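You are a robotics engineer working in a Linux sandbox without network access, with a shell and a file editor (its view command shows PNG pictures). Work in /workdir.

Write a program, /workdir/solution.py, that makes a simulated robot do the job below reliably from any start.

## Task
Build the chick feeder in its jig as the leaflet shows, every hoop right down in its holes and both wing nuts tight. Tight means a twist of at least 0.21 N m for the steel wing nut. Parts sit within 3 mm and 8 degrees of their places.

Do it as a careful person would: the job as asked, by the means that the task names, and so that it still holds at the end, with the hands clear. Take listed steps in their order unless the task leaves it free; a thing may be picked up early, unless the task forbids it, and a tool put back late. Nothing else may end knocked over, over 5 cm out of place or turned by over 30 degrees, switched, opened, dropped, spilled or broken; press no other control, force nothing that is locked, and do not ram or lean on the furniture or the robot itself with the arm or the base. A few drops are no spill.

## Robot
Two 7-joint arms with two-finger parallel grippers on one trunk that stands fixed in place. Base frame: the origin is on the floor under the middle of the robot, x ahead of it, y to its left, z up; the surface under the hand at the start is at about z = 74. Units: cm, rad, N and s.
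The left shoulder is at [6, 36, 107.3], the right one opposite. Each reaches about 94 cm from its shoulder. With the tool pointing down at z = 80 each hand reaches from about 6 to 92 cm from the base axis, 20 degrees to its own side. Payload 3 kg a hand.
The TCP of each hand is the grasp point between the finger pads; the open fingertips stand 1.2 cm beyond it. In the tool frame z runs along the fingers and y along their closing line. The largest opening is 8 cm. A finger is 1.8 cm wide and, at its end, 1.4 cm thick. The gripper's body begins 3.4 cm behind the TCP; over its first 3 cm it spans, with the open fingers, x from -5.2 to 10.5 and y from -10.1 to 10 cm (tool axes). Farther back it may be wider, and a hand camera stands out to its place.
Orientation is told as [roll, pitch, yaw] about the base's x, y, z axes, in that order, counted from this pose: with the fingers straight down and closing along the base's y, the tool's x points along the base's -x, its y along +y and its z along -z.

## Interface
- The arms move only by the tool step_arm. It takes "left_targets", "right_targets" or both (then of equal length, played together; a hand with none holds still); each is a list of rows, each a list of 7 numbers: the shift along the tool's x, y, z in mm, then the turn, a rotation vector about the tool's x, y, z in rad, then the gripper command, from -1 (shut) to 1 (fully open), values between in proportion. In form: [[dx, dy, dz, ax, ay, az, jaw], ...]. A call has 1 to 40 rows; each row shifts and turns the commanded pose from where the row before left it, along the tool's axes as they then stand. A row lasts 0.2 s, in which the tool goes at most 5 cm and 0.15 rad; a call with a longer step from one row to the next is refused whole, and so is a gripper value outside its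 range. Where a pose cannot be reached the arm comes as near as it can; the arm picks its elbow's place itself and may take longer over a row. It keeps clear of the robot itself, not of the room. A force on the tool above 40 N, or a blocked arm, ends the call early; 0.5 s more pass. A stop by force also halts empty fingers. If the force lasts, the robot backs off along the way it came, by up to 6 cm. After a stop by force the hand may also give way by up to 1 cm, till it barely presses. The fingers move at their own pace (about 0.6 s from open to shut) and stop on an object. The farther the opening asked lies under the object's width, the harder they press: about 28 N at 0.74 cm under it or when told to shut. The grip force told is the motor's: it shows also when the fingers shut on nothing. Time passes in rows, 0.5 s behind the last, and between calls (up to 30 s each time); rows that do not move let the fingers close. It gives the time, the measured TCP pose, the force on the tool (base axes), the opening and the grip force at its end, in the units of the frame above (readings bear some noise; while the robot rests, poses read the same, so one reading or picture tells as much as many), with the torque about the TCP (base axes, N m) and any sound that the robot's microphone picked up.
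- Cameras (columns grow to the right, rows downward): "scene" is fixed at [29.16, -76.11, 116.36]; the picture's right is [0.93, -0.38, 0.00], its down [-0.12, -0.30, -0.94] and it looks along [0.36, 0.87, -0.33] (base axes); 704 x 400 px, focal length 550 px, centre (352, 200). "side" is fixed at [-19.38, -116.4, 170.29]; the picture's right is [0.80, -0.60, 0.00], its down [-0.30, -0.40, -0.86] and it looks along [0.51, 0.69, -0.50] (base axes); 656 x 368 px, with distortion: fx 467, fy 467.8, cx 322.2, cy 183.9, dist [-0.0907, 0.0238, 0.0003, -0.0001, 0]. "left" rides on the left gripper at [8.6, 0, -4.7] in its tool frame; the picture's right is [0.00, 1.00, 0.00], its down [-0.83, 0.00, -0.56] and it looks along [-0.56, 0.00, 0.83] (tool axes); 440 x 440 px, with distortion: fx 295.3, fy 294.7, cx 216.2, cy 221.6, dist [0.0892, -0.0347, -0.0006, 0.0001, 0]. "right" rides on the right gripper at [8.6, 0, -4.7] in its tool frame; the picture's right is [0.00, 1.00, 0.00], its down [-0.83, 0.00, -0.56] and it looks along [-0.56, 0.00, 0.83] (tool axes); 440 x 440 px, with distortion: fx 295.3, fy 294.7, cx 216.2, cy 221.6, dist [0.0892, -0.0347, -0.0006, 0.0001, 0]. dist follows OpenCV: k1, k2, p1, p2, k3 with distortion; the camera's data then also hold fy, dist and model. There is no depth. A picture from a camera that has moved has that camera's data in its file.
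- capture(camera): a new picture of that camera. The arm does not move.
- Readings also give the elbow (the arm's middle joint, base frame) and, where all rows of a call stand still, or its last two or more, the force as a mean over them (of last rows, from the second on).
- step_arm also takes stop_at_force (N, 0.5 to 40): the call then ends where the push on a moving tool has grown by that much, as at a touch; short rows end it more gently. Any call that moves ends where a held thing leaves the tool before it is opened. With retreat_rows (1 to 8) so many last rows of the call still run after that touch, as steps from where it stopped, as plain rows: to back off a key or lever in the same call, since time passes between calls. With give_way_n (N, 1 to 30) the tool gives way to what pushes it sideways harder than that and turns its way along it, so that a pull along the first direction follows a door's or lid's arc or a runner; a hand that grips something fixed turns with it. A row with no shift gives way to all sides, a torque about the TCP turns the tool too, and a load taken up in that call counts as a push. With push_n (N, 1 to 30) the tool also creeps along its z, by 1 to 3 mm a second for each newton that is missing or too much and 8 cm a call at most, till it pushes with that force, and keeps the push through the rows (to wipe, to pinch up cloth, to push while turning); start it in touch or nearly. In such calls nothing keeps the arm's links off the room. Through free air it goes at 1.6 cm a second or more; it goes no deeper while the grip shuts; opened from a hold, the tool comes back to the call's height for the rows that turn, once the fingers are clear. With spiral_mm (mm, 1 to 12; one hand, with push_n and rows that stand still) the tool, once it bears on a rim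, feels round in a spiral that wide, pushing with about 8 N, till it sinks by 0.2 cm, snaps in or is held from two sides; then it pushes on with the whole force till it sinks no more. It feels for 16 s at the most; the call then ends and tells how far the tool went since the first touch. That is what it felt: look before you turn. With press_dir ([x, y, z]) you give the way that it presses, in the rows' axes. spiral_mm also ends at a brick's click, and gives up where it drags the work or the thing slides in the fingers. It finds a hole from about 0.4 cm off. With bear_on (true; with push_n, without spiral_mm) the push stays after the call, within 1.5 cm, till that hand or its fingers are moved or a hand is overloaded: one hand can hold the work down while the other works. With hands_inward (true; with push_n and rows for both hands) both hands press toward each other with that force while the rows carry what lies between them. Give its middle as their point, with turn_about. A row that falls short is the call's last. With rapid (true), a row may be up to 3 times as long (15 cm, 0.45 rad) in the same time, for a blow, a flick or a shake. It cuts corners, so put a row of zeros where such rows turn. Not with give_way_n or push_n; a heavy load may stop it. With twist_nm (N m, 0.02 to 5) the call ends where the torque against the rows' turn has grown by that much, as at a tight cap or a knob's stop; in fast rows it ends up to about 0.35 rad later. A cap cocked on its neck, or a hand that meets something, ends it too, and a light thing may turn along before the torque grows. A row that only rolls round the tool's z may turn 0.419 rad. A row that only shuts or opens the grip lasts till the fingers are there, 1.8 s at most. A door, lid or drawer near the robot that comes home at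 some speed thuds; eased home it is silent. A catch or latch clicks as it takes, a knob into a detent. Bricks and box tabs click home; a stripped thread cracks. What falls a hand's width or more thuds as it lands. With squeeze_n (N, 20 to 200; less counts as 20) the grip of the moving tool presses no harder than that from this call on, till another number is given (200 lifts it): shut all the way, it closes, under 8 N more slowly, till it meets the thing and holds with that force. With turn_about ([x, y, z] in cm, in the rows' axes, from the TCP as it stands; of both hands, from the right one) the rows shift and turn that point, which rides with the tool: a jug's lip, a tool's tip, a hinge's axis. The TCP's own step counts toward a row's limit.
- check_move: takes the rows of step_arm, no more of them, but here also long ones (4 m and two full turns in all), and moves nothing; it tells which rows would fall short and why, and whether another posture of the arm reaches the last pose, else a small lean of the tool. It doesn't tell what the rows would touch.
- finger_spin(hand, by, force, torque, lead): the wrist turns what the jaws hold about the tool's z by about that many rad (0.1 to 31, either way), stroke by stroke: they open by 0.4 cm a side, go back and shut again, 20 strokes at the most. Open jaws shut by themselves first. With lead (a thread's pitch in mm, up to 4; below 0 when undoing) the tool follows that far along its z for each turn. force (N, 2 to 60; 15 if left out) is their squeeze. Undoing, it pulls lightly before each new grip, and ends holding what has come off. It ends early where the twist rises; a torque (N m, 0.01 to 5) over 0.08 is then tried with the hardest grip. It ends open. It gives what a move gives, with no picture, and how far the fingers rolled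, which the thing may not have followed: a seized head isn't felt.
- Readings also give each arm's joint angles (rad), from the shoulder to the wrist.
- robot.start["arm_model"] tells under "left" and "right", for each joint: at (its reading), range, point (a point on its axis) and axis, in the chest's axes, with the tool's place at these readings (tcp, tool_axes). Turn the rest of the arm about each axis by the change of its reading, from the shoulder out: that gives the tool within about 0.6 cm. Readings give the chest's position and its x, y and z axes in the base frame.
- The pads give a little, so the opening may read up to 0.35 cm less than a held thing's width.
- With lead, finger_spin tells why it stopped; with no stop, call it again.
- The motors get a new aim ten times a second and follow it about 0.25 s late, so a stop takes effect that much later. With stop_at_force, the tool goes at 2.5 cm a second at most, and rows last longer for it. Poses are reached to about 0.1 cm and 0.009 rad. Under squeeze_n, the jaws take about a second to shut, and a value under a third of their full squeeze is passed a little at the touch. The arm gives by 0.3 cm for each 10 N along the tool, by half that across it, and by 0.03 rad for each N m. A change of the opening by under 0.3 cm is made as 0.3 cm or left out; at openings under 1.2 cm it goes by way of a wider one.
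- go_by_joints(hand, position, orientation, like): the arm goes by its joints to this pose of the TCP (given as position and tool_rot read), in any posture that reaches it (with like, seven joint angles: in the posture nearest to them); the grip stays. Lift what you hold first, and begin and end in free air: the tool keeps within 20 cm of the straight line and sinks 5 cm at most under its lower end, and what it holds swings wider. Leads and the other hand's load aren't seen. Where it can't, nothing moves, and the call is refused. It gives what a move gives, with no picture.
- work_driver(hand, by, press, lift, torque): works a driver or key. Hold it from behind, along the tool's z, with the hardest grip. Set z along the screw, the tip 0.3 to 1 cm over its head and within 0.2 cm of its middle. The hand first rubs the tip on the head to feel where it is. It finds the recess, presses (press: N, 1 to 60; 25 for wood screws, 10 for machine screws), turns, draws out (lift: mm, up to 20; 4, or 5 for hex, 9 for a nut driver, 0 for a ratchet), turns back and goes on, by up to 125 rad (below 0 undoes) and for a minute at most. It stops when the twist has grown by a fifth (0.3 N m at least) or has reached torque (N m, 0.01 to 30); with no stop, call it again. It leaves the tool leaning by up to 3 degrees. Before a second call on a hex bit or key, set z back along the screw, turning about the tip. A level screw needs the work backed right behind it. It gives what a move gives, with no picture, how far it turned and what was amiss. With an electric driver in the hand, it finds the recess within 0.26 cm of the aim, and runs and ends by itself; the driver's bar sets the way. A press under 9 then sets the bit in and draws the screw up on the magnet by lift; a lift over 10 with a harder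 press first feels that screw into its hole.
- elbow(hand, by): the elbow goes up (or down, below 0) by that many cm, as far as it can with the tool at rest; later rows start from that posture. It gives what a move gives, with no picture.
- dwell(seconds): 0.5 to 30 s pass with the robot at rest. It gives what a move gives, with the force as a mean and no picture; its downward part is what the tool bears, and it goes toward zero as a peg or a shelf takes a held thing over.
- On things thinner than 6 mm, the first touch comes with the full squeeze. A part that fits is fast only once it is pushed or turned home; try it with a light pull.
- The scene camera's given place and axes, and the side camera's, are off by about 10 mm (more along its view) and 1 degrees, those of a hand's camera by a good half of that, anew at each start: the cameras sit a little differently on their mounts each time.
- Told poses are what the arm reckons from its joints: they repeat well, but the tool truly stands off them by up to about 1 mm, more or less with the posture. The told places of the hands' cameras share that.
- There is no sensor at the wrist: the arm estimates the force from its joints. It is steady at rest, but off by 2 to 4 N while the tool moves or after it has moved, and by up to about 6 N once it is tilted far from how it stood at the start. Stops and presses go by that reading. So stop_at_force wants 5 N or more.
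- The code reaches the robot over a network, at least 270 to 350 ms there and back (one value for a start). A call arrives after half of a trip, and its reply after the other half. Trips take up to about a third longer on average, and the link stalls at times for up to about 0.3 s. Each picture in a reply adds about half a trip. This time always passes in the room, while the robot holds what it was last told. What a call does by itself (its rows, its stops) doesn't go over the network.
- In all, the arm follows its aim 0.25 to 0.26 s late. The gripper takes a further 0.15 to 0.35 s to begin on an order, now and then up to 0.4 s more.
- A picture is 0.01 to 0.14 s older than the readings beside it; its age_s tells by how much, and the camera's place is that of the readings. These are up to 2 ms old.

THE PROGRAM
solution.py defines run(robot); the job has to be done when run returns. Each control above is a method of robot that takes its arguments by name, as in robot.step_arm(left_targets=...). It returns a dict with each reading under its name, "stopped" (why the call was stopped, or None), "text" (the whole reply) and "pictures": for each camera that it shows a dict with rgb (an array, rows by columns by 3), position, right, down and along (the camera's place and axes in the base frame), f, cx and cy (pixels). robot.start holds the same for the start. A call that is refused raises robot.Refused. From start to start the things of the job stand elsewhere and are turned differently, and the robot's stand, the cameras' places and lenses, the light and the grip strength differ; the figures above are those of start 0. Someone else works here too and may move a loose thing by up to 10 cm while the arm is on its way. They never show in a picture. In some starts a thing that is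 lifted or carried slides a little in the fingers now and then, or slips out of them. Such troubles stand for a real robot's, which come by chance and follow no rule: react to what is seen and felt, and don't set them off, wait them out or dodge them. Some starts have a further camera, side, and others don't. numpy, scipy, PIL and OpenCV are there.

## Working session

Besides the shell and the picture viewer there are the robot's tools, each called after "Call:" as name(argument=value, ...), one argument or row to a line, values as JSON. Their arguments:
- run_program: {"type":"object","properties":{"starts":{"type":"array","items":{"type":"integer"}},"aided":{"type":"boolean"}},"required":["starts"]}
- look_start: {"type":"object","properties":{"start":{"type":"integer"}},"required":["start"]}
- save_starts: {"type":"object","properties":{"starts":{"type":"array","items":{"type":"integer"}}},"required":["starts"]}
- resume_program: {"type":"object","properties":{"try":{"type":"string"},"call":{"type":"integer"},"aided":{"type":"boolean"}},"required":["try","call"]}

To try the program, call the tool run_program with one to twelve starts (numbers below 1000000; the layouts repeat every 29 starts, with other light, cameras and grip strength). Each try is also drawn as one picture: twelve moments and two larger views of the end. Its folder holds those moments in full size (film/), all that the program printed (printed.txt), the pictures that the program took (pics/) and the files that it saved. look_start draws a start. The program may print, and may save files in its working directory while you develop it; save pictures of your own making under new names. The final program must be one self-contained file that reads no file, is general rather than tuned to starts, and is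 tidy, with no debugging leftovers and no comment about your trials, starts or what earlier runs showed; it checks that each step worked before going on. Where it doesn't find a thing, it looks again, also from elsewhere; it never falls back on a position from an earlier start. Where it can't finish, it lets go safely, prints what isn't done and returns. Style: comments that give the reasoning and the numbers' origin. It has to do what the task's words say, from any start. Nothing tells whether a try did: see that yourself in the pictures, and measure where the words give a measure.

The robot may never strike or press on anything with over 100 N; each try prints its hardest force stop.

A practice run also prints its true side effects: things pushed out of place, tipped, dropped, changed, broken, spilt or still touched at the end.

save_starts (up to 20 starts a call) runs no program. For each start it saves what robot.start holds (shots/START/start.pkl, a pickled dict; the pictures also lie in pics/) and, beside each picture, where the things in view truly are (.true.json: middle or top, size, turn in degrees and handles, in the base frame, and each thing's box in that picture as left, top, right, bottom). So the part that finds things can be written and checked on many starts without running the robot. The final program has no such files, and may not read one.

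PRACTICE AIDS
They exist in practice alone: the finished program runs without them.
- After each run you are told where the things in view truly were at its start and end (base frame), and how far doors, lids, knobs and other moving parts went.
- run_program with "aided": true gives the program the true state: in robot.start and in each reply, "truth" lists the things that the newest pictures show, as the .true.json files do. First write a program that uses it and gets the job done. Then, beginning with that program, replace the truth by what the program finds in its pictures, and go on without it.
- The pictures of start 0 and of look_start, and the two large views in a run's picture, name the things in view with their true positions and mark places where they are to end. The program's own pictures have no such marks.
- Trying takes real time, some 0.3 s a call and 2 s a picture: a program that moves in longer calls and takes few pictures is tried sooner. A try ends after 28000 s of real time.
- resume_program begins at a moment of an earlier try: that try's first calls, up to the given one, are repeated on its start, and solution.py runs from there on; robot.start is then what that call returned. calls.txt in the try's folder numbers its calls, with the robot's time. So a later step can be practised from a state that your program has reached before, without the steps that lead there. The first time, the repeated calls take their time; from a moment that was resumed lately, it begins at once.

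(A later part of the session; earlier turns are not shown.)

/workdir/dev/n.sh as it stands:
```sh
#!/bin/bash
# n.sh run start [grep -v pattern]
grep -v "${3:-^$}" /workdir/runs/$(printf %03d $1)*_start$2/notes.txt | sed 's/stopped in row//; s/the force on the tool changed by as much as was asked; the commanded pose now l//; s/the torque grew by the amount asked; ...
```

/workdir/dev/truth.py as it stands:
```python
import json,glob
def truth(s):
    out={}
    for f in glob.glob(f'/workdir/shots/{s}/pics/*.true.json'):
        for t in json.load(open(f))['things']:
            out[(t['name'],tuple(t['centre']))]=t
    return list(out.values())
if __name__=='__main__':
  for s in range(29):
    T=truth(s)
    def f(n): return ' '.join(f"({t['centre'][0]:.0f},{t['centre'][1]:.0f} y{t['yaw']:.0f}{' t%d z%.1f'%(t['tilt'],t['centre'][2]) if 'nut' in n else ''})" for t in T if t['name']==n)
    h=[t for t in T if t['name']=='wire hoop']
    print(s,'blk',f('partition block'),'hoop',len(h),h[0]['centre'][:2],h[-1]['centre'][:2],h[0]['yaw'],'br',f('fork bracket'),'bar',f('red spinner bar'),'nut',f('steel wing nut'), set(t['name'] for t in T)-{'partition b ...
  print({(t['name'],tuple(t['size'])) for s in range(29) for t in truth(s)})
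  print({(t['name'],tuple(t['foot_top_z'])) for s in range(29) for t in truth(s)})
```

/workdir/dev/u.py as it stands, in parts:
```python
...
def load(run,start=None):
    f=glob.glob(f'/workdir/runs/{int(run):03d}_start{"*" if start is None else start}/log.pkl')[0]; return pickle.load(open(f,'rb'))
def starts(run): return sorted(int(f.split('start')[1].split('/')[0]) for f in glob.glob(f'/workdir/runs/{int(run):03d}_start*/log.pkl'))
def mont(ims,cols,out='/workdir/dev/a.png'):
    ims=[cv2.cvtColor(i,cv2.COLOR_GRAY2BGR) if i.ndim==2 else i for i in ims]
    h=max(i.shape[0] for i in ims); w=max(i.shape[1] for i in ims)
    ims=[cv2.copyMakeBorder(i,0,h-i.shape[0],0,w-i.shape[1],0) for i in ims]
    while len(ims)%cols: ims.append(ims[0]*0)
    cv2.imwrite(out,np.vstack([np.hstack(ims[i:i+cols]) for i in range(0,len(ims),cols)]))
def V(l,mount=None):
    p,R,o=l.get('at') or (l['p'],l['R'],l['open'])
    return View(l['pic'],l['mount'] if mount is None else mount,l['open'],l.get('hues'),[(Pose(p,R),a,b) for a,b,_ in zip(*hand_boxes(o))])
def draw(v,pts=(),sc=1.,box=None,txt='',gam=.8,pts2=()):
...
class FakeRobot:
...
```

```bash
cd /workdir && for r in 36 37 38; do for d in runs/0${r}_start*; do n=$(grep -E "probe" $d/notes.txt | awk '{for(i=1;i<=NF;i++) if($i=="False"||$i=="True"){print $i,$(i+1)}}' | awk '$1=="False"{s=s" "$2}END{print s}'); echo "$(basename $d) $n"; done; done | cut -c1-200
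```

```text
036_start124  0.39 0.37 0.40 0.44 0.44 0.39 0.42 0.42 0.45 0.38 0.47 0.41 0.53 0.53 0.51
036_start125  0.37 0.39 0.38 0.43 0.40 0.35 0.41 0.49 0.36 0.43 0.50 0.36 0.28 0.32 0.28 0.30 0.31 0.30 0.32 0.27 0.30 0.28 0.28 0.27 0.25 0.29 0.27 0.25 0.28 0.29 0.26 0.27 0.27 0.30 0.30 0.38
036_start126  0.42 0.42 0.36 0.57 0.50 0.36 0.39 0.45 0.45 0.45 0.40 0.50 0.44 0.46 0.37 0.38 0.41 0.40 0.42 0.39 0.36 0.36 0.39 0.37
036_start127  0.26 0.46 0.40 0.39 0.50 0.42 0.46 0.38 0.41 0.43 0.45 0.44 0.44 0.31 0.32 0.39 0.44
036_start128  0.40 0.42 0.46 0.45 0.43 0.46 0.44 0.46 0.38 0.45 0.53 0.53 0.51
036_start129  0.45 0.36 0.43 0.43 0.49 0.46 0.46 0.45 0.51 0.50 0.38 0.40 0.53 0.52
036_start130  0.43 0.51 0.39 0.44 0.33 0.47 0.40 0.44 0.49 0.38 0.48 0.51 0.50 0.46 0.37
036_start131  0.51 0.53 0.53 0.41 0.39 0.47 0.41 0.43 0.39 0.47 0.39 0.41 0.21 0.46
036_start132  0.44 0.42 0.39 0.38 0.47 0.48 0.40 0.43 0.38 0.41 0.44 0.39 0.48 0.54 0.37
036_start133  0.40 0.44 0.38 0.41 0.49 0.51 0.42 0.50 0.42 0.41 0.50 0.43 0.42 0.48 0.30
036_start134  0.51 0.38 0.42 0.42 0.42 0.45 0.44 0.49 0.44 0.42 0.46 0.38 0.56 0.38 0.42
036_start135  0.42 0.48 0.40 0.47 0.36 0.40 0.35 0.45 0.53 0.47 0.44 0.45 0.45 0.41
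037_start124  0.45
037_start125  0.39 0.50
037_start127  0.38 0.35 0.52 0.43
037_start128  0.42 0.42 0.45 0.44
037_start129  0.38 0.41 0.47 0.42
037_start131  0.45 0.50 0.44 0.43
037_start133  0.39 0.45
037_start135  0.40 0.48 0.48 0.44
038_start136  0.39 0.46 0.40 0.48 0.40 0.40 0.40 0.45 0.41 0.43 0.44 0.39 0.50 0.46 0.38
038_start137  0.51 0.43 0.45 0.42 0.42 0.43 0.40 0.50 0.52 0.40 0.40 0.46 0.43 0.47 0.44
038_start138 
038_start139  0.40 0.45 0.47 0.49 0.44 0.37 0.42 0.38 0.48 0.49 0.51 0.38 0.46 0.48 0.49 0.45
038_start140  0.40 0.46 0.46 0.37 0.38 0.40 0.46 0.41 0.45 0.40 0.37 0.43 0.53 0.50 0.46
038_start141  0.41 0.45 0.44 0.48 0.51 0.48 0.49 0.39 0.44 0.37 0.42 0.42 0.53 0.37 0.38
038_start142  0.36 0.41 0.50 0.53 0.56 0.48 0.48 0.40 0.39 0.39 0.54 0.42 0.49 0.48 0.44
038_start143  0.48 0.45 0.45 0.51 0.46 0.49 0.47 0.41 0.16 0.34 0.34 0.47 0.24 0.39 -0.26 -0.49 -0.05 0.25 0.53 0.38 0.02 0.47 0.40 0.45
038_start144  0.49 0.53 0.43 0.51 0.49 0.41 0.44 0.40 0.38 0.46 0.38 0.47 0.54 0.37
038_start145  0.45 0.41 0.43 0.45 0.43 0.49 0.44 0.40 0.40 0.43 0.40 0.42 0.37 0.41 0.48 0.47 0.39 0.43 0.39 0.44 0.36 0.44 0.40 0.45 0.46 0.41 0.46 0.40 0.41 0.42 0.41 0.45 0.50 0.45 0.49 0.36 0.41 0
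038_start146  0.45 0.44 0.41 0.39 0.36 0.39 0.44 0.40 0.38 0.51 0.38 0.36 0.53 0.49 0.45 0.39 0.39 0.38 0.40 0.47 0.38 0.42 0.42 0.39 0.47 0.47 0.42 0.42 0.43 0.44 0.42 0.41
038_start147  0.44 0.41 0.45 0.43 0.42 0.48 0.44 0.39 0.36 0.40 0.51 0.43 0.46 0.42 0.39
```

```bash
cd /workdir && awk '$1>480 && $1<1110' runs/038_start143/trace.txt | grep ' l ' | grep -v "look<" | cut -c1-150 | awk '{k=$3$4$5$6; if(k!=p)print; p=k}' | head -40; cat > dev/q.py <<'E'
from u import *
L=load(38,143)
ims=[]
for i in (112,113,114,115,147,148,149,150):
    l=L[i]; ims.append(draw(V(l),txt=f"{i} {l['side']} {l['t']:.0f}",sc=.8)); print(i,l['side'],l['p'],l['q'])
mont(ims,4)
E
cd dev && python q.py
```

```text
 482.2 l [76.47  5.06 80.71] [ 0.  -0.2 -4.6] o1.40 F[ 1.1 -0.8  1. ] M[0.15 0.07 0.06] move<take<pick<build_in
 483.6 l [76.51  5.21 80.  ] [ 0.  -0.2 -4.6] o1.40 F[ 1.5 -0.8  2.6] M[0.23 0.21 0.22] settle<take<pick<build_in
 485.0 l [76.46  5.12 80.04] [ 0.  -0.2 -4.6] o1.40 F[ 0.4 -0.3  2.2] M[ 0.09 -0.12  0.03] settle<take<pick<build_in
 487.1 l [76.48  5.14 80.05] [ 0.2  0.1 -4.6] o0.25 F[0.7 0.4 3.7] M[0.11 0.08 0.13] grip<take<pick<build_in
 488.9 l [76.47  5.11 81.97] [ 0.2  0.1 -4.6] o0.25 F[ 0.6 -1.3 -1.7] M[ 0.33  0.1  -0.18] move<pick<build_in<<lambda>
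 492.7 l [ 62.57 -12.98  87.2 ] [ 0.2 -0.1 -0.1] o0.25 F[-1.3 -0.6  1. ] M[ 0.26 -0.16  0.11] travel<insert<build_in<<lambda>
 499.6 l [ 62.64 -12.86  85.65] [-0.5 -0.2 -0.1] o0.25 F[ 0. -1.  2.] M[0.36 0.02 0.17] feel_in<insert<build_in<<lambda>
 502.4 l [ 62.66 -12.82  85.07] [-0.1 -0.5 -0.1] o0.25 F[-0.6 -1.3  1.1] M[ 0.06 -0.05  0.1 ] settle<feel_in<insert<build_in
 505.0 l [ 62.63 -12.82  84.23] [-0.1 -0.5 -0.1] o0.25 F[-0.2 -1.3  2.7] M[ 0.29 -0.12  0.12] press<feel_in<insert<build_in
 507.4 l [ 62.68 -12.88  83.43] [-0.1 -0.3 -0.1] o0.25 F[ 0.3 -0.2  8.2] M[0.41 0.4  0.07] press<feel_in<insert<build_in
 508.7 l [ 62.67 -12.89  83.45] [-0.1 -0.4 -0.1] o0.25 F[ 0.7 -0.9  2.4] M[0.35 0.26 0.06] move<leave_in<insert<build_in
 509.9 l [ 62.64 -12.63  83.46] [-1.8 -0.5 -0.1] o0.25 F[ 0.5 -1.8  2.8] M[0.15 0.21 0.03] move<leave_in<insert<build_in
 511.3 l [ 62.64 -12.63  83.32] [-1.8 -0.4 -0.1] o0.70 F[ 0.1 -1.2  1.2] M[0.42 0.02 0.25] grip<let_go<leave_in<insert
 512.7 l [ 62.64 -12.62  83.32] [-1.8 -0.4 -0.1] o1.10 F[ 0.  -1.1  1.2] M[0.4  0.02 0.25] grip<let_go<leave_in<insert
 514.8 l [ 62.63 -12.6   86.83] [-1.8 -0.4 -0.1] o1.10 F[-0.4 -1.   1.3] M[ 0.33 -0.16  0.12] move<let_go<leave_in<insert
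 521.3 l [75.7 -4.  86.8] [-0.2 -7.8 -4.1] o1.40 F[-0.9 -0.6  2. ] M[ 0.15 -0.09  0.07] travel<take<pick<build_in
 523.1 l [76.1   1.94 83.9 ] [-0.2 -8.  -4.1] o1.40 F[ 0.9 -1.3  0.3] M[0.23 0.09 0.17] travel<take<pick<build_in
 524.8 l [76.18  1.94 83.9 ] [-0.1 -8.  -4.5] o1.40 F[ 1.6 -0.7  1.8] M[0.23 0.14 0.07] move<take<pick<build_in
 527.0 l [76.24  1.92 80.64] [-0.1 -8.  -4.5] o1.40 F[ 0.2 -1.1  1.8] M[0.31 0.21 0.06] move<take<pick<build_in
 528.4 l [76.26  2.07 79.94] [-0.1 -8.  -4.5] o1.40 F[-0.8 -1.6  2.1] M[ 0.27 -0.11  0.15] settle<take<pick<build_in
 529.9 l [76.2   1.93 79.95] [ 0.3 -8.2 -5.1] o1.40 F[ 0.5 -1.2  1.1] M[0.19 0.11 0.07] settle<take<pick<build_in
 531.3 l [76.25  1.95 79.96] [ 0.2 -8.1 -4.9] o1.40 F[ 0.7 -0.3  4.3] M[0.17 0.19 0.06] settle<take<pick<build_in
 533.3 l [76.25  1.95 79.99] [ 0.1 -8.1 -4.9] o0.23 F[ 0.9 -0.3  4.3] M[0.18 0.22 0.05] grip<take<pick<build_in
 535.1 l [76.23  2.01 82.03] [ 0.1 -8.1 -4.9] o0.23 F[ 0.4 -0.7 -0.9] M[0.14 0.05 0.04] move<pick<build_in<<lambda>
 539.6 l [ 62.61 -15.67  86.96] [ 0.1 -8.1  0. ] o0.23 F[-0.3 -3.6  0.1] M[ 0.45 -0.14  0.12] travel<insert<build_in<<lambda>
 545.5 l [ 62.66 -15.64  85.47] [ 0.2 -9.1  0. ] o0.23 F[1.6 1.9 2.5] M[-0.19  0.24  0.1 ] feel_in<insert<build_in<<lambda>
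 548.4 l [ 62.73 -15.65  85.07] [-0.3 -8.3 -0.1] o0.23 F[0.7 0.3 3.1] M[-0.06  0.04  0.06] settle<feel_in<insert<build_in
 549.9 l [ 62.68 -15.68  85.12] [-0.2 -8.4  0.1] o0.23 F[1.3 2.8 4.3] M[-0.42  0.12  0.06] settle<feel_in<insert<build_in
 551.3 l [ 62.66 -15.64  85.13] [-0.1 -8.4  0.1] o0.23 F[0.3 3.3 1.8] M[-0.29  0.14  0.23] settle<feel_in<insert<build_in
 553.3 l [ 62.66 -15.63  84.75] [ 0.2 -8.2  0. ] o0.23 F[1.2 0.7 1.4] M[ 0.13 -0.04  0.18] press<feel_in<insert<build_in
 554.5 l [ 62.67 -15.69  85.34] [ 0.4 -8.4 -0.1] o0.23 F[ 1.  -0.2 -2. ] M[0.12 0.12 0.06] move<feel_in<insert<build_in
 557.4 l [ 62.7  -15.67  85.14] [ 0.2 -7.9  0. ] o0.23 F[ 2.5 -1.2  2.7] M[0.14 0.18 0.27] settle<feel_in<insert<build_in
 558.8 l [ 62.67 -15.65  85.09] [ 0.2 -7.9 -0.1] o0.23 F[1.2 0.2 2.9] M[-0.07  0.09  0.06] settle<feel_in<insert<build_in
 561.4 l [ 62.7  -15.59  84.17] [ 0.4 -7.8  0. ] o0.23 F[ 1.6 -0.9  1.5] M[0.25 0.17 0.08] press<feel_in<insert<build_in
 564.0 l [ 62.75 -15.71  83.4 ] [ 0.2 -7.9 -0.1] o0.23 F[0.2 0.7 1.8] M[ 0.09 -0.05  0.18] press<feel_in<insert<build_in
 565.3 l [ 62.74 -15.63  83.77] [ 0.6 -7.9  0. ] o0.23 F[ 1.5  0.7 -1.4] M[0.37 0.11 0.32] move<leave_in<insert<build_in
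 566.7 l [ 62.6  -15.44  83.37] [-0.9 -7.8  0.2] o0.23 F[ 0.7 -2.9  3.1] M[ 0.3  -0.21  0.18] move<leave_in<insert<build_in
 568.9 l [ 62.62 -15.45  83.29] [-0.9 -7.8  0.2] o0.68 F[ 0.5 -2.3  1.8] M[ 0.29 -0.07  0.12] grip<let_go<leave_in<insert
 570.3 l [ 62.62 -15.45  83.28] [-0.9 -7.8  0.2] o1.08 F[ 0.6 -2.3  1.9] M[ 0.3  -0.09  0.14] grip<let_go<leave_in<insert
 572.3 l [ 62.61 -15.4   86.92] [-0.9 -7.8  0.2] o1.08 F[ 0.1 -0.2 -1.5] M[ 0.19 -0.05  0.04] move<let_go<leave_in<insert
112 left [54.17 -0.63 95.27] [ 0.424  0.215  0.222  2.265 -0.017  0.3   -0.098]
113 right [ 62.64 -18.38  85.58] [-2.478 -0.438  2.801  2.169  0.197  0.414  0.182]
114 left [54.17 -0.63 95.27] [ 0.424  0.215  0.222  2.265 -0.017  0.3   -0.098]
115 right [ 62.63 -18.43  85.36] [-2.466 -0.443  2.791  2.176  0.239  0.393  0.157]
147 right [ 62.46 -18.34  87.05] [-2.405 -0.407  2.733  2.196  0.255  0.398  0.145]
148 left [54.52 -1.53 95.14] [ 0.415  0.237  0.236  2.243 -0.033  0.291 -0.099]
149 right [ 62.48 -18.37  86.13] [-2.515 -0.412  2.84   2.199  0.171  0.372  0.204]
150 left [54.52 -1.53 95.14] [ 0.415  0.237  0.236  2.243 -0.033  0.291 -0.099]
```

View /workdir/dev/a.png

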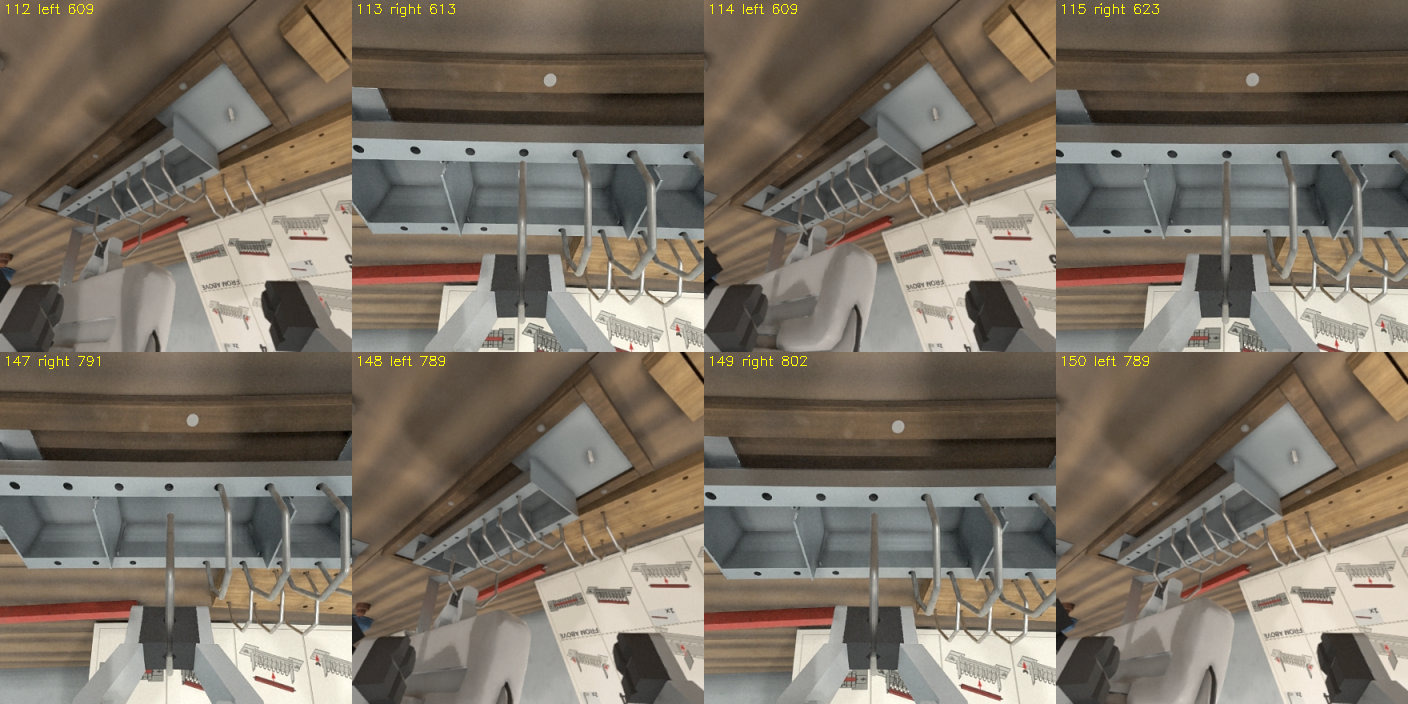

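```bash
cd /workdir && cat > dev/q.py <<'E'
from u import *
L=load(38,143)
for i in range(92,116):
    l=L[i]
    if l['side']=='right': print(i,l['tag'],'%.0f'%l['t'],l['p'],l['q'])
print(FakeRobot.start['arm_model']['right'])
import glob
for r in (36,38):
  for s in starts(r):
    L=load(r,s)
    w=[(i,l['side'][0],l['tag'],round(l['q'][2],1),bool(l['hold'])) for i,l in enumerate(L) if abs(l['q'][2])>1.0]
    print(r,s,len(w),'held',sum(x[4] for x in w),'max',max([abs(x[3]) for x in w]+[0]),'maxheld',max([abs(x[3]) for x in w if x[4]]+[0]))
E
cd dev && python q.py; awk '$1>570 && $1<606' ../runs/038_start143/trace.txt | grep ' r ' | cut -c1-150
```

```text
92 look_at_work 497 [ 57.17 -21.58  93.47] [-0.866  0.176  1.136  2.491  0.501  0.241 -1.136]
94 look_at_work 497 [ 57.17 -21.58  93.47] [-0.866  0.176  1.136  2.491  0.501  0.241 -1.136]
96 look_at_work 497 [ 57.17 -21.58  93.47] [-0.866  0.176  1.136  2.491  0.501  0.241 -1.136]
101 look_at_work 543 [ 57.25 -24.46  93.55] [-0.972  0.157  1.187  2.496  0.559  0.283 -1.236]
103 look_at_work 543 [ 57.25 -24.46  93.55] [-0.972  0.157  1.187  2.496  0.559  0.283 -1.236]
105 look_at_work 543 [ 57.25 -24.46  93.55] [-0.972  0.157  1.187  2.496  0.559  0.283 -1.236]
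107 look_at_work 543 [ 57.25 -24.46  93.55] [-0.972  0.157  1.187  2.496  0.559  0.283 -1.236]
108 take 585 [75.28 -7.18 86.64] [-2.072 -1.117  2.159  1.367  0.948  1.028  0.058]
109 take 593 [75.9  -1.16 83.79] [-2.114 -1.236  2.197  1.154  0.935  1.056  0.201]
110 take 598 [75.95 -1.18 79.9 ] [-2.135 -1.299  2.224  1.122  0.963  1.012  0.201]
111 look_at_work 606 [ 62.75 -18.44  86.98] [-1.777 -0.785  2.056  2.084  1.005  0.749 -0.326]
113 look_at_work 613 [ 62.64 -18.38  85.58] [-2.478 -0.438  2.801  2.169  0.197  0.414  0.182]
115 look_at_work 623 [ 62.63 -18.43  85.36] [-2.466 -0.443  2.791  2.176  0.239  0.393  0.157]
{'at': [0.29182, -0.22096, 0.12723, 2.26509, 0.03299, 1.09746, 0.40212], 'range': [[-2.86234, 2.86234], [-1.72788, 1.72788], [-2.86234, 2.86234], [0.10472, 3.03687], [-2.86234, 2.86234], [-0.57596, 3.12414], [-3.64774, 2.07694]], 'point': [[6.0, -36.0, 0.0], [6.0, -36.0, 0.0], [-0.63, -37.99, 30.83], [6.71, -34.69, 32.63], [41.51, -19.63, 22.4], [41.51, -19.63, 22.4], [49.6, -16.19, 11.69]], 'axis': [[0.0, 0.0, 1.0], [-0.2877, 0.9577, 0.0], [-0.2099, -0.0631, 0.9757], [-0.4039, 0.9144, -0.0278], [0.8186, 0.3477, -0.4572], [-0.3902, 0.9207, 0.0016], [-0.002, 0.0009, -1.0]], 'slides': [False, False, False, False, False, False, False], 'tcp': [49.58, -16.18, 1.69], 'tool_axes': [[-1.0, 0.0013, 0.002], [0.0013, 1.0, 0.0009], [-0.002, 0.0009, -1.0]]}
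36 124 37 held 5 max 2.5 maxheld 2.5
36 125 37 held 2 max 2.5 maxheld 2.5
36 126 9 held 2 max 2.3 maxheld 2.3
36 127 23 held 9 max 2.3 maxheld 2.0
36 128 24 held 0 max 2.0 maxheld 0
36 129 49 held 4 max 2.5 maxheld 2.5
36 130 37 held 20 max 2.4 maxheld 2.4
36 131 16 held 3 max 2.5 maxheld 2.5
36 132 29 held 2 max 2.5 maxheld 2.5
36 133 5 held 0 max 2.2 maxheld 0
36 134 13 held 3 max 2.4 maxheld 2.4
36 135 24 held 4 max 2.3 maxheld 2.3
38 136 0 held 0 max 0 maxheld 0
38 137 60 held 10 max 2.4 maxheld 2.2
38 138 0 held 0 max 0 maxheld 0
38 139 23 held 0 max 2.1 maxheld 0
38 140 40 held 9 max 2.4 maxheld 2.4
38 141 28 held 4 max 2.5 maxheld 2.3
38 142 66 held 5 max 2.5 maxheld 2.1
38 143 47 held 34 max 2.8 maxheld 2.8
38 144 25 held 5 max 2.2 maxheld 1.1
38 145 54 held 8 max 2.6 maxheld 2.5
38 146 11 held 0 max 2.3 maxheld 0
38 147 41 held 6 max 2.1 maxheld 2.1
 581.0 r [ 39.94 -42.03 103.98] [ 0.3 -0.1 -0.5] o1.39 F[-1.4  2.   2.4] M[-0.33 -0.18 -0.09] travel<park<travel<take
 584.7 r [75.28 -7.18 86.64] [ 0.1 -7.5 -4.6] o1.39 F[-2.5  1.3  1.9] M[-0.15 -0.24 -0.17] travel<take<pick<build_in
 588.9 r [ 39.96 -41.95 104.01] [-0.2  0.1 -0.1] o1.39 F[-2.1  4.1  1.2] M[-0.5  -0.16 -0.06] travel<park<travel<take
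 593.0 r [75.9  -1.16 83.79] [-0.2 -7.8 -4.7] o1.39 F[-2.7  1.5  0.6] M[-0.16 -0.31 -0.03] travel<take<pick<build_in
 594.7 r [75.9  -1.16 83.79] [-0.1 -7.9 -4.7] o1.39 F[-2.7  1.6  0.7] M[-0.17 -0.3  -0.04] move<take<pick<build_in
 597.0 r [75.91 -1.15 80.67] [-0.1 -7.9 -4.7] o1.39 F[-2.8  1.2  3.1] M[-0.19 -0.25 -0.15] move<take<pick<build_in
 598.4 r [75.95 -1.18 79.9 ] [-0.1 -7.9 -4.7] o1.39 F[-2.   2.3  3.3] M[-0.23 -0.03 -0.05] settle<take<pick<build_in
 600.2 r [75.95 -1.16 79.94] [-0.1 -7.9 -4.7] o0.23 F[-1.9  2.5  3.3] M[-0.24 -0.02 -0.05] grip<take<pick<build_in
 602.0 r [75.98 -1.18 81.99] [-0.1 -7.9 -4.7] o0.23 F[-2.6  1.5  1.3] M[-0.13 -0.25 -0.17] move<pick<build_in<<lambda>
 605.8 r [ 62.75 -18.44  86.98] [ 0.2 -8.1  0. ] o0.23 F[-3.8  2.5  1.2] M[-0.3  -0.49 -0.13] travel<insert<build_in<<lambda>
```

```bash
cd /workdir && W=210 dev/n.sh 38 140 'stroke\|trough left\|trough right\|wings\|twist\|loaded\|tighten' | tail -62
```

```text
1796 #227 inspect hoop 0.87 [-0.04 -0.58  0.07] [8.1 0.  0.2] [([59.0, -8.0, 80.9], -90.0, 8)]
1802 #227 STOP  11 (right hand): the force on the tool changed by as much as was asked; the commanded pose now  [59.01 -5.15 84.96] F[-0.4 -0.2  0.5]
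1802 #227 drag right [59.  -5.2 84.9] [-0.   -0.87 -0.  ] touch True [0.034 0.026 0.068] [-0.4 -0.2  0.5]
1805 #227     drawn [ 0.084 -0.754  0.078] [-2.9  0.6  6.4]
1812 #227 STOP  9 (right hand):  [58.96 -2.33 84.94] F[-1.3 -0.2  0.8]
1812 #227 drag right [59.  -2.4 84.9] [-0.   -0.87 -0.  ] touch True [-0.031  0.046  0.048] [-1.3 -0.2  0.8]
1814 #227     drawn [-0.041 -0.714  0.058] [-3.   1.1  6.8]
1821 #227 STOP  8 (right hand):  [58.97  0.5  84.94] F[-1.   0.3  1. ]
1821 #227 drag right [59.   0.4 84.9] [-0.   -0.87 -0.  ] touch True [-0.037  0.076  0.048] [-1.   0.3  1. ]
1824 #227     drawn [ 0.003 -0.674  0.078] [-2.4  0.9  7. ]
1831 #227 STOP  8 (right hand):  [58.97  3.32 84.94] F[-1.1 -1.6  0.7]
1831 #227 drag right [59.   3.2 84.9] [-0.   -0.87 -0.  ] touch True [-0.052  0.096  0.048] [-1.1 -1.6  0.7]
1834 #227     drawn [-0.002 -0.724  0.088] [-0.8  0.9  6.1]
1841 #227 STOP  8 (right hand):  [ 58.86 -15.72  84.94] F[0.2 1.  0.7]
1841 #227 drag right [ 58.9 -15.8  84.9] [-0.   -0.87 -0.  ] touch True [-0.057  0.055  0.048] [0.2 1.  0.7]
1844 #227     drawn [ 0.023 -0.735  0.058] [-1.2  1.8  4.6]
1851 #227 STOP  8 (right hand):  [ 58.96 -13.03  84.95] F[-0.4 -0.8  0.8]
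1851 #227 drag right [ 58.9 -13.   84.9] [-0.   -0.87 -0.  ] touch True [ 0.028 -0.055  0.058] [-0.4 -0.8  0.8]
1853 #227     drawn [ 0.048 -0.815  0.078] [-1.6  0.9  6.3]
1861 #227 STOP  9 (right hand):  [ 58.92 -10.08  84.95] F[-1.  -0.8  0.9]
1861 #227 drag right [ 58.9 -10.2  84.9] [-0.   -0.87 -0.  ] touch True [-0.028  0.095  0.058] [-1.  -0.8  0.9]
1863 #227     drawn [ 0.032 -0.715  0.078] [-2.6  1.9  5.8]
1871 #227 STOP  8 (right hand):  [58.96 -7.35 84.95] F[0.1 0.5 0.8]
1871 #227 drag right [59.  -7.4 84.9] [-0.   -0.87 -0.  ] touch True [-0.003  0.026  0.058] [0.1 0.5 0.8]
1874 #227     drawn [ 0.017 -0.714  0.078] [-1.7  0.9  5.7]
1888 #229 inspect hoop 0.79 [0.06 0.16 0.08] [-1.2  0.3 -0.1] [([59.0, -5.7, 80.9], -90.0, 2)]
1888 #229 inspect hoop 0.77 [-0.03 -0.71 -0.1 ] [ 8.3  0.3 -0.1] [([59.1, -2.4, 80.9], -90.0, 8)]
1888 #229 inspect hoop 0.78 [-0.04  0.17 -0.02] [-1.5 -0.  -0. ] [([59.1, -0.1, 80.9], -90.0, 2)]
1888 #229 inspect hoop 0.72 [-0.05  0.08  0.  ] [ 0.2 -0.1 -0.1] [([59.1, 2.8, 80.9], -90.0, 1)]
1900 #231 inspect hoop 0.80 [-0.03  0.18 -0.09] [-2.   0.7 -0.2] [([59.1, -16.8, 80.9], -90.0, 0)]
1900 #231 inspect hoop 0.88 [-0.01  0.09 -0.11] [ 0.  -0.1 -0.2] [([59.0, -14.0, 80.9], -90.0, 0)]
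1900 #231 inspect hoop 0.85 [-0.05  0.15 -0.08] [-0.6  0.3  0. ] [([59.1, -11.2, 80.9], -90.0, 1)]
1900 #231 inspect hoop 0.86 [-0.02 -0.65 -0.05] [7.9 0.3 0.3] [([59.1, -8.0, 80.9], -90.0, 8)]
1908 #231 STOP  12 (right hand): the force on the tool changed by as much as was asked; the commanded pose now  [59.06 -2.4  84.95] F[-0.8 -0.8  0.6]
1908 #231 drag right [59.  -2.4 85. ] [-0.   -0.87 -0.  ] touch True [ 0.035  0.003 -0.009] [-0.8 -0.8  0.6]
1910 #231     drawn [ 0.045 -0.797  0.041] [-1.3  0.5  6.6]
1918 #231 STOP  12 (right hand): the force on the tool changed by as much as was asked; the commanded pose now  [59.   -7.39 84.95] F[-1.4  0.1  0.3]
1918 #231 drag right [59.  -7.4 85. ] [-0.   -0.87 -0.  ] touch True [ 0.     0.013 -0.009] [-1.4  0.1  0.3]
1920 #231     drawn [ 0.02  -0.717  0.031] [-1.6  0.4  4.9]
1934 #233 inspect hoop 0.79 [0.02 0.16 0.09] [-3.2  0.3 -0.3] [([59.0, -5.7, 80.9], -90.0, 2)]
1934 #233 inspect hoop 0.78 [-0.01  0.03  0.01] [0.4 0.1 0.2] [([59.0, -2.8, 80.9], -90.0, 0)]
1934 #233 inspect hoop 0.77 [-0.04  0.15  0.05] [-1.4  0.1 -0.1] [([59.1, -0.1, 80.9], -90.0, 2)]
1934 #233 inspect hoop 0.73 [-0.06  0.09  0.06] [ 0.1 -0.4 -0.4] [([59.1, 2.8, 80.9], -90.0, 1)]
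1947 #235 inspect hoop 0.78 [-0.04  0.14 -0.15] [-1.7  0.8 -0.3] [([59.1, -16.8, 80.9], -90.0, 0)]
1947 #235 inspect hoop 0.87 [-0.01  0.02 -0.14] [ 1.3 -0.2  0.1] [([59.0, -14.0, 80.9], -90.0, 0)]
1947 #235 inspect hoop 0.86 [-0.04  0.12 -0.12] [-0.9  0.3  0.1] [([59.1, -11.2, 80.9], -90.0, 1)]
1947 #235 inspect hoop 0.83 [-0.04  0.07 -0.03] [-0.5  0.4  0.4] [([59.1, -8.4, 80.9], -90.0, 0)]
1947 #235 plan bar None
1966 #236 refit bar 1.00 263 moved [-0.05  0.   -0.04] 0.0
1973 #236 STOP  14 (right hand): the force on the tool changed by as much as was asked; the commanded pose now  [ 81.11 -21.41  76.9 ] F[-1.6 -0.7  0. ]
1973 #236 drag right [ 81.1 -21.5  76.9] [ 0.14 -5.    0.04] touch True [ 0.024  0.092 -0.045] [-1.6 -0.7  0. ]
1977 #236     drawn [ 0.174 -4.808 -0.035] [-0.1  2.6  4.7]
1979 #236 plan bar ('right', np.float64(5.2), array([ 81.2, -26.5,  74.9]))
1984 #238 refit bar 0.97 131 moved [-0.02 -0.03 -0.06] 0.1
1992 #239 refit bar 0.88 24 moved [ 0.    0.01 -0.03] 0.0
1994 #239 grip 1.65
2000 #240 hold bar 0.67 [-3.07 -0.01 -6.74] [ 0.  36.5 -0.1]
2004 #241 hold bar 0.65 [-0.02  0.01 -0.31] [-0.1  0.3  0.2]
2010 #241 probe [0. 0. 0.] False 0.46 F [-0.1 -0.8  0.3]
2013 #241 home False -0.24 F [0.1 0.1 0.5]
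2018 #242 inspect bar 0.26 [ 0.   -0.02  0.03] [-35.   -0.1  -0.4] [([58.9, -6.1, 86.5], -91.0, 11)]
2032 #245 inspect bar 0.58 [0.06 0.1  0.14] [ 3.7 -0.5  0.1] [([58.9, -6.1, 86.5], -91.0, 11)]
```

```bash
cd /workdir && ls runs/038_start140 runs/038_start140/film; cat > dev/q.py <<'E'
from u import *
L=load(38,140)
ims=[]
for i in range(238,len(L)):
    l=L[i]; ims.append(draw(V(l),txt=f"{i} {l['side']} {l['t']:.0f}",sc=.8))
    print(i,[(t['name'],t['centre'],t['yaw'],t['tilt']) for t in l['truth'] if 'bar' in t['name'] or 'bracket' in t['name']])
mont(ims,4)
E
cd dev && python q.py; awk '$1>1990' ../runs/038_start140/trace.txt | grep ' r ' | cut -c1-150
```

```text
runs/038_start140:
calls.txt
film
film.png
log.pkl
marks.pkl
notes.txt
pics
printed.txt
solution.py
trace.txt

runs/038_start140/film:
00_0s.png
01_52s.png
02_118s.png
03_199s.png
04_323s.png
05_499s.png
06_689s.png
07_894s.png
08_1102s.png
09_1358s.png
10_1675s.png
11_2037s.png
238 [('fork bracket', [59.1, 8.5, 81.7], 91.0, 0), ('fork bracket', [58.9, -22.2, 81.7], -89.0, 0), ('red spinner bar', [81.3, -26.4, 74.8], -89.0, 0)]
239 [('fork bracket', [59.1, 8.5, 81.7], 91.0, 0), ('fork bracket', [58.9, -22.2, 81.7], -89.0, 0), ('red spinner bar', [81.3, -26.4, 74.8], -89.0, 0)]
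240 [('fork bracket', [59.1, 8.5, 81.7], 91.0, 0), ('fork bracket', [58.9, -22.2, 81.7], -89.0, 0), ('red spinner bar', [59.0, -6.8, 91.2], -90.0, 0)]
241 [('fork bracket', [59.1, 8.5, 81.7], 91.0, 0), ('fork bracket', [58.9, -22.2, 81.7], -89.0, 0), ('red spinner bar', [58.9, -8.4, 96.9], -90.0, 36)]
242 [('fork bracket', [59.1, 8.5, 81.7], 91.0, 0), ('fork bracket', [58.9, -22.3, 81.7], -89.0, 0), ('red spinner bar', [58.9, -6.1, 86.5], -91.0, 11)]
243 [('fork bracket', [59.1, 8.5, 81.7], 91.0, 0), ('fork bracket', [58.9, -22.3, 81.7], -89.0, 0), ('red spinner bar', [58.9, -6.1, 86.5], -91.0, 11)]
244 [('fork bracket', [59.1, 8.5, 81.7], 91.0, 0), ('fork bracket', [58.9, -22.3, 81.7], -89.0, 0), ('red spinner bar', [58.9, -6.1, 86.5], -91.0, 11)]
245 [('fork bracket', [59.1, 8.5, 81.7], 91.0, 0), ('fork bracket', [58.9, -22.3, 81.7], -89.0, 0), ('red spinner bar', [58.9, -6.1, 86.5], -91.0, 11)]
246 [('fork bracket', [59.1, 8.5, 81.7], 91.0, 0), ('fork bracket', [58.9, -22.3, 81.7], -89.0, 0), ('red spinner bar', [58.9, -6.1, 86.5], -91.0, 11)]
1990.8 r [ 81.34 -35.58  75.35] [ 0.   0.  91.1] o3.00 F[-0.2 -0.2 -1.7] M[ 0.08 -0.09 -0.15] settle<take<pick<build_in
1992.2 r [ 81.35 -35.57  75.39] [ 0.   0.  91.1] o3.00 F[-0.5 -0.7 -0.6] M[ 0.24 -0.12  0.14] settle<take<pick<build_in
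1994.3 r [ 81.35 -35.57  75.41] [ 0.   0.  91.1] o1.65 F[-0.7 -0.9 -0.7] M[ 0.26 -0.13  0.11] grip<take<pick<build_in
1996.1 r [ 81.32 -35.5   77.4 ] [ 0.   0.1 91.1] o1.65 F[ 0.3 -0.4 -1.2] M[ 0.13 -0.16 -0.15] move<pick<build_in<<lambda>
2000.5 r [ 59.02 -15.98  91.78] [ 0.1  0.1 89.6] o1.65 F[-1.1 -0.4 -1.3] M[ 0.03 -0.19  0.1 ] travel<insert<build_in<<lambda>
2004.2 r [ 58.93 -16.08  91.97] [ -0.1 -36.5  89.9] o1.65 F[ 1.4 -2.7  0.1] M[ 0.07 -0.32  0.04] feel_in<insert<build_in<<lambda>
2007.3 r [ 58.88 -16.19  91.7 ] [  0.1 -36.8  89.2] o1.65 F[ 0.3 -2.   0.6] M[-0.1  -0.28  0.04] settle<feel_in<insert<build_in
2009.9 r [ 58.88 -16.23  90.87] [  0.1 -36.8  89.2] o1.65 F[-0.1 -0.8  0.3] M[-0.1  -0.36  0.08] press<feel_in<insert<build_in
2013.3 r [ 58.85 -16.17  88.94] [  0.1 -36.9  89.2] o1.65 F[0.1 0.1 0.5] M[ 0.25 -0.16  0.08] press<feel_in<insert<build_in
2014.7 r [ 58.92 -16.25  88.96] [  0.1 -36.9  89.2] o2.13 F[ 1.2 -2.5  0.7] M[ 0.08 -0.03  0.14] grip<let_go<leave_in<insert
2016.1 r [ 58.91 -16.24  88.95] [  0.1 -36.9  89.2] o3.05 F[ 1.3 -2.4  0.8] M[ 0.08 -0.02  0.13] grip<let_go<leave_in<insert
2017.5 r [ 58.89 -16.25  90.28] [  0.1 -36.9  89.2] o3.05 F[ 0.8 -1.7 -0.3] M[ 0.15 -0.17 -0.12] move<let_go<leave_in<insert
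2022.5 r [57.81 -7.1  97.81] [0. 5. 0.] o7.99 F[ 0.1 -1.6 -2.6] M[ 0.32 -0.14 -0.05] travel<close_looks<make_sure<build_in
2026.2 r [58.92 -8.29 97.73] [ 0.1  5.  90.1] o7.99 F[-1.3  1.6 -2.3] M[-0.05 -0.12  0.04] travel<close_looks<make_sure<build_in
2031.7 r [56.95 -3.63 97.1 ] [  0.1  -9.7 -60.1] o7.99 F[-1.  -1.2 -1. ] M[ 0.2  -0.24 -0.07] travel<close_looks<make_sure<build_in
2036.2 r [ 40.06 -42.   104.04] [ 0.   0.2 -0.2] o7.99 F[ 0.3  0.5 -0.9] M[-0.11 -0.03 -0.02] travel<park<stand_clear<run
```

View /workdir/dev/a.png

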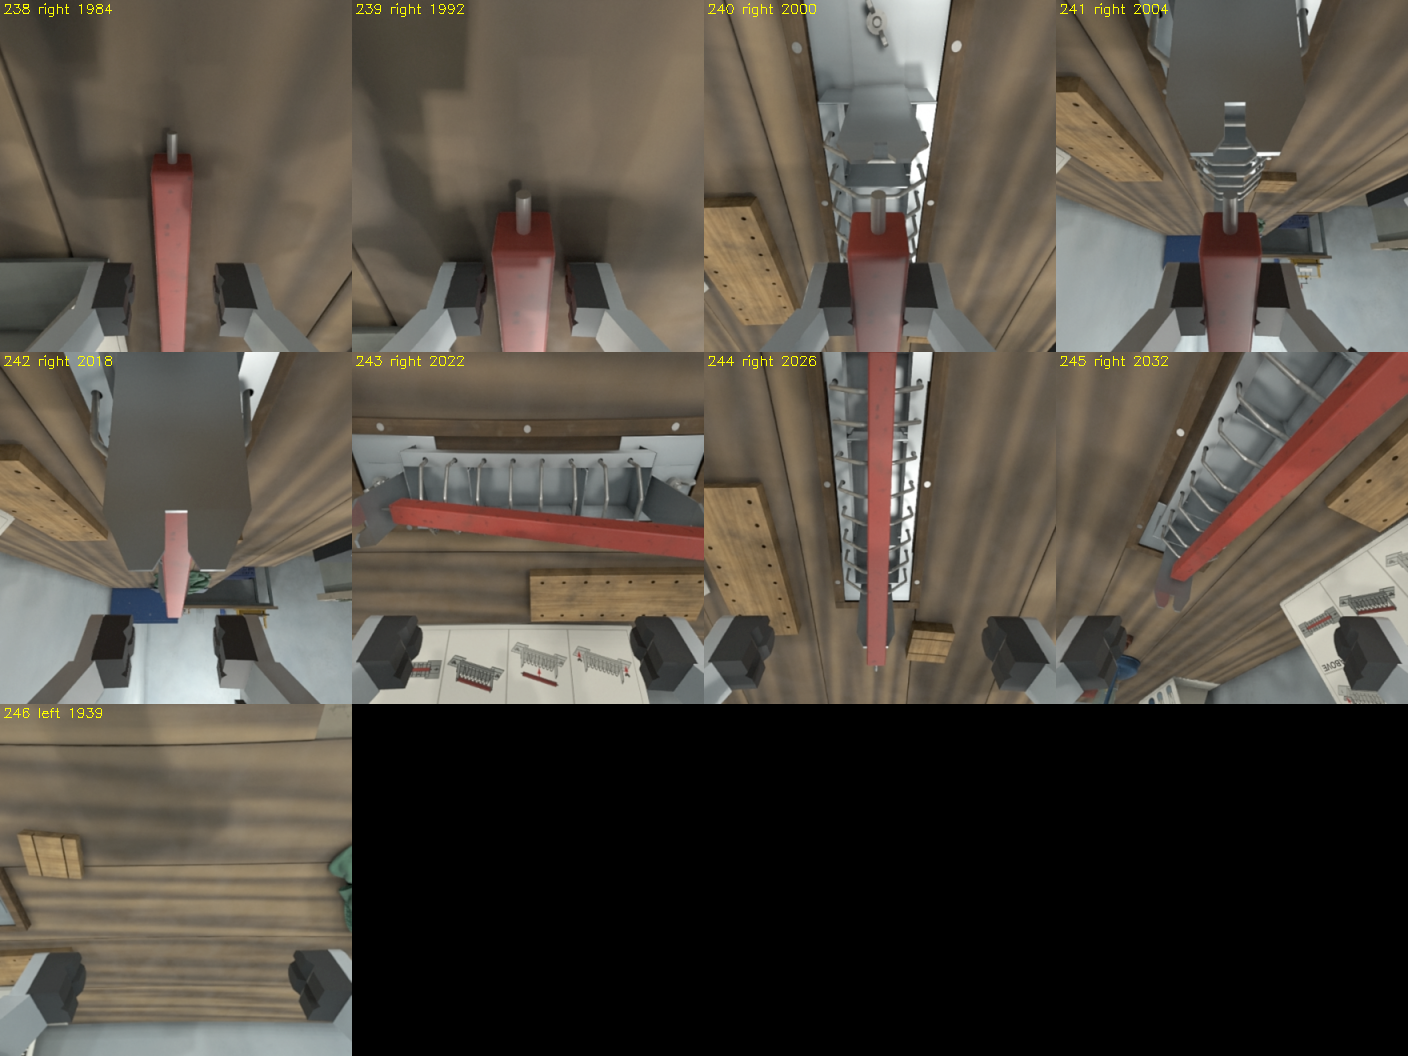

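```bash
cd /workdir && for d in runs/03[1678]_start*; do echo "$(basename $d) $(grep -E 'hold bar|inspect bar' $d/notes.txt | head -5 | sed -E 's/^ *[0-9]+ #[0-9]+ //; s/hold bar/H/; s/inspect bar/I/; s/ +/ /g; s/\[\(\[[^]]*\], [-0-9.]+,//' | tr '\n' '|')"; done | grep '|' | cut -c1-230
```

```text
031_start112 H 0.98 [-0.01 0.02 -0.02] [-0.2 1.6 -0.2]|H 0.97 [-0. 0. 0.07] [-0.2 0.1 0.2]|I 0.98 [ 0.05 -0.03 -0.07] [-8.3 1. -0.2]  1)]|
031_start116 H 0.88 [0.16 0.01 0.22] [ 0. -1.7 0.1]|H 0.89 [ 0.07 -0.02 0.22] [ 0.1 -1.3 -0.2]|I 0.98 [ 0.02 0.08 -0.07] [ 6. -0.8 0.3]  0)]|
031_start117 H 0.94 [0.01 0.01 0.06] [-0. -1.9 -0. ]|H 0.96 [ 0.02 0.01 -0.01] [-0.1 0.1 0.1]|I 1.00 [ 0.04 0.02 -0.1 ] [ 4. -1.3 0.1]  0)]|
031_start120 H 0.94 [ 0.09 0.02 -0.12] [-0. -0.4 0. ]|H 0.96 [ 0.09 0.01 -0.07] [-0. 0.2 -0. ]|I 0.94 [-0.05 0.03 0.04] [-1.8 0.3 0. ]  0)]|
031_start121 H 0.94 [ 0.03 -0. -0.08] [-0.1 -0.4 -0.1]|H 0.96 [ 0.07 -0.01 -0.09] [0.1 0.6 0.1]|I 0.98 [-0.02 0.03 -0.05] [-9.5 -1.3 0.4]  0)]|
031_start122 H 0.88 [0.04 0.01 0.23] [-0. -1.2 0.2]|H 0.89 [ 0.14 0.01 -0.03] [ 0. -0.3 0.2]|I 0.98 [-0.02 0.04 -0.02] [ 4.7 -1.5 0.1]  0)]|
036_start124 H 0.94 [0.07 0. 0.07] [ 0. -1.1 0.3]|H 0.93 [0.03 0.01 0.01] [-0.2 -0.1 -0.1]|I 0.99 [ 0.01 -0.11 -0.17] [-5. -0.8 -0.7]  0)]|
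036_start126 H 0.94 [ 0.01 -0. 0.05] [-0.2 -1.9 -0.2]|H 0.94 [0.04 0.01 0.09] [-0.1 -0. 0.1]|H 0.94 [ 0.03 -0.01 0.03] [ 0.1 -0.1 -0.3]|H 0.94 [ 0.04 -0. -0. ] [-0.1 0.1 -0.2]|H 0.94 [-0.02 -0. 0.03] [-0.1 0.1 -0.1]|
036_start127 H 0.98 [0.11 0.01 0.12] [ 0. -1. 0.1]|H 0.96 [-0.03 0. -0.02] [ 0.1 -0.1 0.1]|I 0.97 [ 0.04 0.08 -0.1 ] [ 9.7 -0.5 0.1]  0)]|
036_start130 H 0.92 [ 0.1 -0.01 -0.37] [-0. 0.6 -0.2]|H 0.93 [ 0.04 -0. -0.02] [ 0. 0.1 -0. ]|I 0.98 [-0.02 0.09 -0.08] [ 6.7 -0.8 0.2]  0)]|
036_start132 H 0.98 [-0.09 -0.02 0.07] [ 0.3 1.6 -0.2]|H 0.98 [-0.03 0.01 0. ] [ 0.3 -0.2 0. ]|I 0.94 [-0.08 -0.1 -0.08] [0.4 0.7 0.1]  1)]|
036_start133 H 0.87 [-0.07 0. 0.94] [-0. -5.6 0. ]|H 0.95 [ 0.04 -0.01 0. ] [ 0. -0.6 -0.2]|I 1.00 [-0. 0.04 -0.12] [-0.1 -1.1 0.3]  0)]|
036_start134 H 0.89 [ 0.13 0. -0.15] [0. 0.7 0. ]|H 0.88 [ 0.02 -0. 0.13] [ 0. -1.1 -0. ]|I 0.98 [ 0.05 -0.01 -0.05] [-6.3 -0.6 0.4]  0)]|
038_start136 H 0.99 [-0.04 0.02 0.13] [-0.1 -0.5 0.3]|H 0.96 [ 0.06 -0. -0.06] [ 0. -0. -0.]|I 0.98 [ 0.02 -0.01 -0.07] [ 4.4 -0.9 -0.3]  0)]|
038_start137 H 0.88 [ 0.02 -0.01 -0. ] [ 0. 0. -0.1]|H 0.88 [ 0.03 -0.01 -0.14] [-0. 0.7 -0.1]|I 0.99 [-0.01 -0.04 -0.15] [-5.2 0.1 -0.4]  0)]|
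038_start139 H 0.78 [-0.04 0. 0.45] [ 0.3 -1.1 0.3]|H 0.82 [-0.04 0.01 0.88] [ 0.1 -6.1 0.3]|H 0.87 [-0.05 -0.04 -1.51] [ 0.2 7. -0.3]|H 0.98 [0.05 0. 0.23] [-0.1 -1.6 -0.1]|I 0.96 [-0.01 -0.04 -0.12] [ 5. -0.9 -0.4]  0)]|
038_start140 H 0.67 [-3.07 -0.01 -6.74] [ 0. 36.5 -0.1]|H 0.65 [-0.02 0.01 -0.31] [-0.1 0.3 0.2]|I 0.26 [ 0. -0.02 0.03] [-35. -0.1 -0.4]  11)]|I 0.58 [0.06 0.1 0.14] [ 3.7 -0.5 0.1]  11)]|
038_start141 H 0.91 [0.13 0.03 0.2 ] [ 0. -1.9 0.4]|H 0.95 [ 0.04 -0. -0.04] [0.1 0.3 0. ]|I 0.99 [-0.05 -0.11 -0. ] [-3.8 -0.9 -0.5]  0)]|
038_start142 H 0.92 [ 0.17 -0. -0.08] [ 0.2 -1. -0. ]|H 0.93 [-0.05 0.01 -0.02] [-0.1 0.6 0.1]|I 0.96 [ 0.07 -0.04 -0.09] [-5. -0.4 -0.1]  0)]|
038_start144 H 0.89 [ 0.06 -0. -0.04] [-0. 0.3 -0. ]|H 0.89 [ 0.07 0. -0. ] [-0. 0. 0.]|I 0.98 [-0.06 0.03 -0.13] [-5.5 -0.2 0.2]  1)]|
038_start145 H 0.93 [ 0. 0.01 -0.01] [ 0. -0.1 0.1]|H 0.92 [ 0.04 -0.01 0.01] [ 0. 0.1 -0.1]|H 0.88 [-0. -0.01 -0.16] [ 0. 1.2 -0.2]|H 0.86 [ 0.01 0.01 -0.4 ] [-0. 2.5 0.1]|H 0.99 [ 0.04 -0.01 0.01] [-0. 0.2 -0.1]|
038_start146 H 0.91 [-0.04 0.01 -0.51] [-0. 1.6 0.2]|H 0.93 [-0.01 0.01 0.05] [ 0.1 -0.1 0. ]|H 0.76 [ 0.01 -0. 0.46] [ 0. -2.4 -0.1]|H 0.93 [-0.02 -0. -0.31] [ 0.1 1.8 -0.1]|H 0.94 [0.04 0. 0.04] [ 0.1 -0.6 -0. ]|
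038_start147 H 0.96 [0.07 0.01 0.04] [ 0. -0.7 0.1]|H 0.97 [ 0.07 0.01 -0.09] [0. 0.2 0.1]|I 0.99 [-0. -0.04 -0.02] [-7.6 -0.9 -0.4]  0)]|
```

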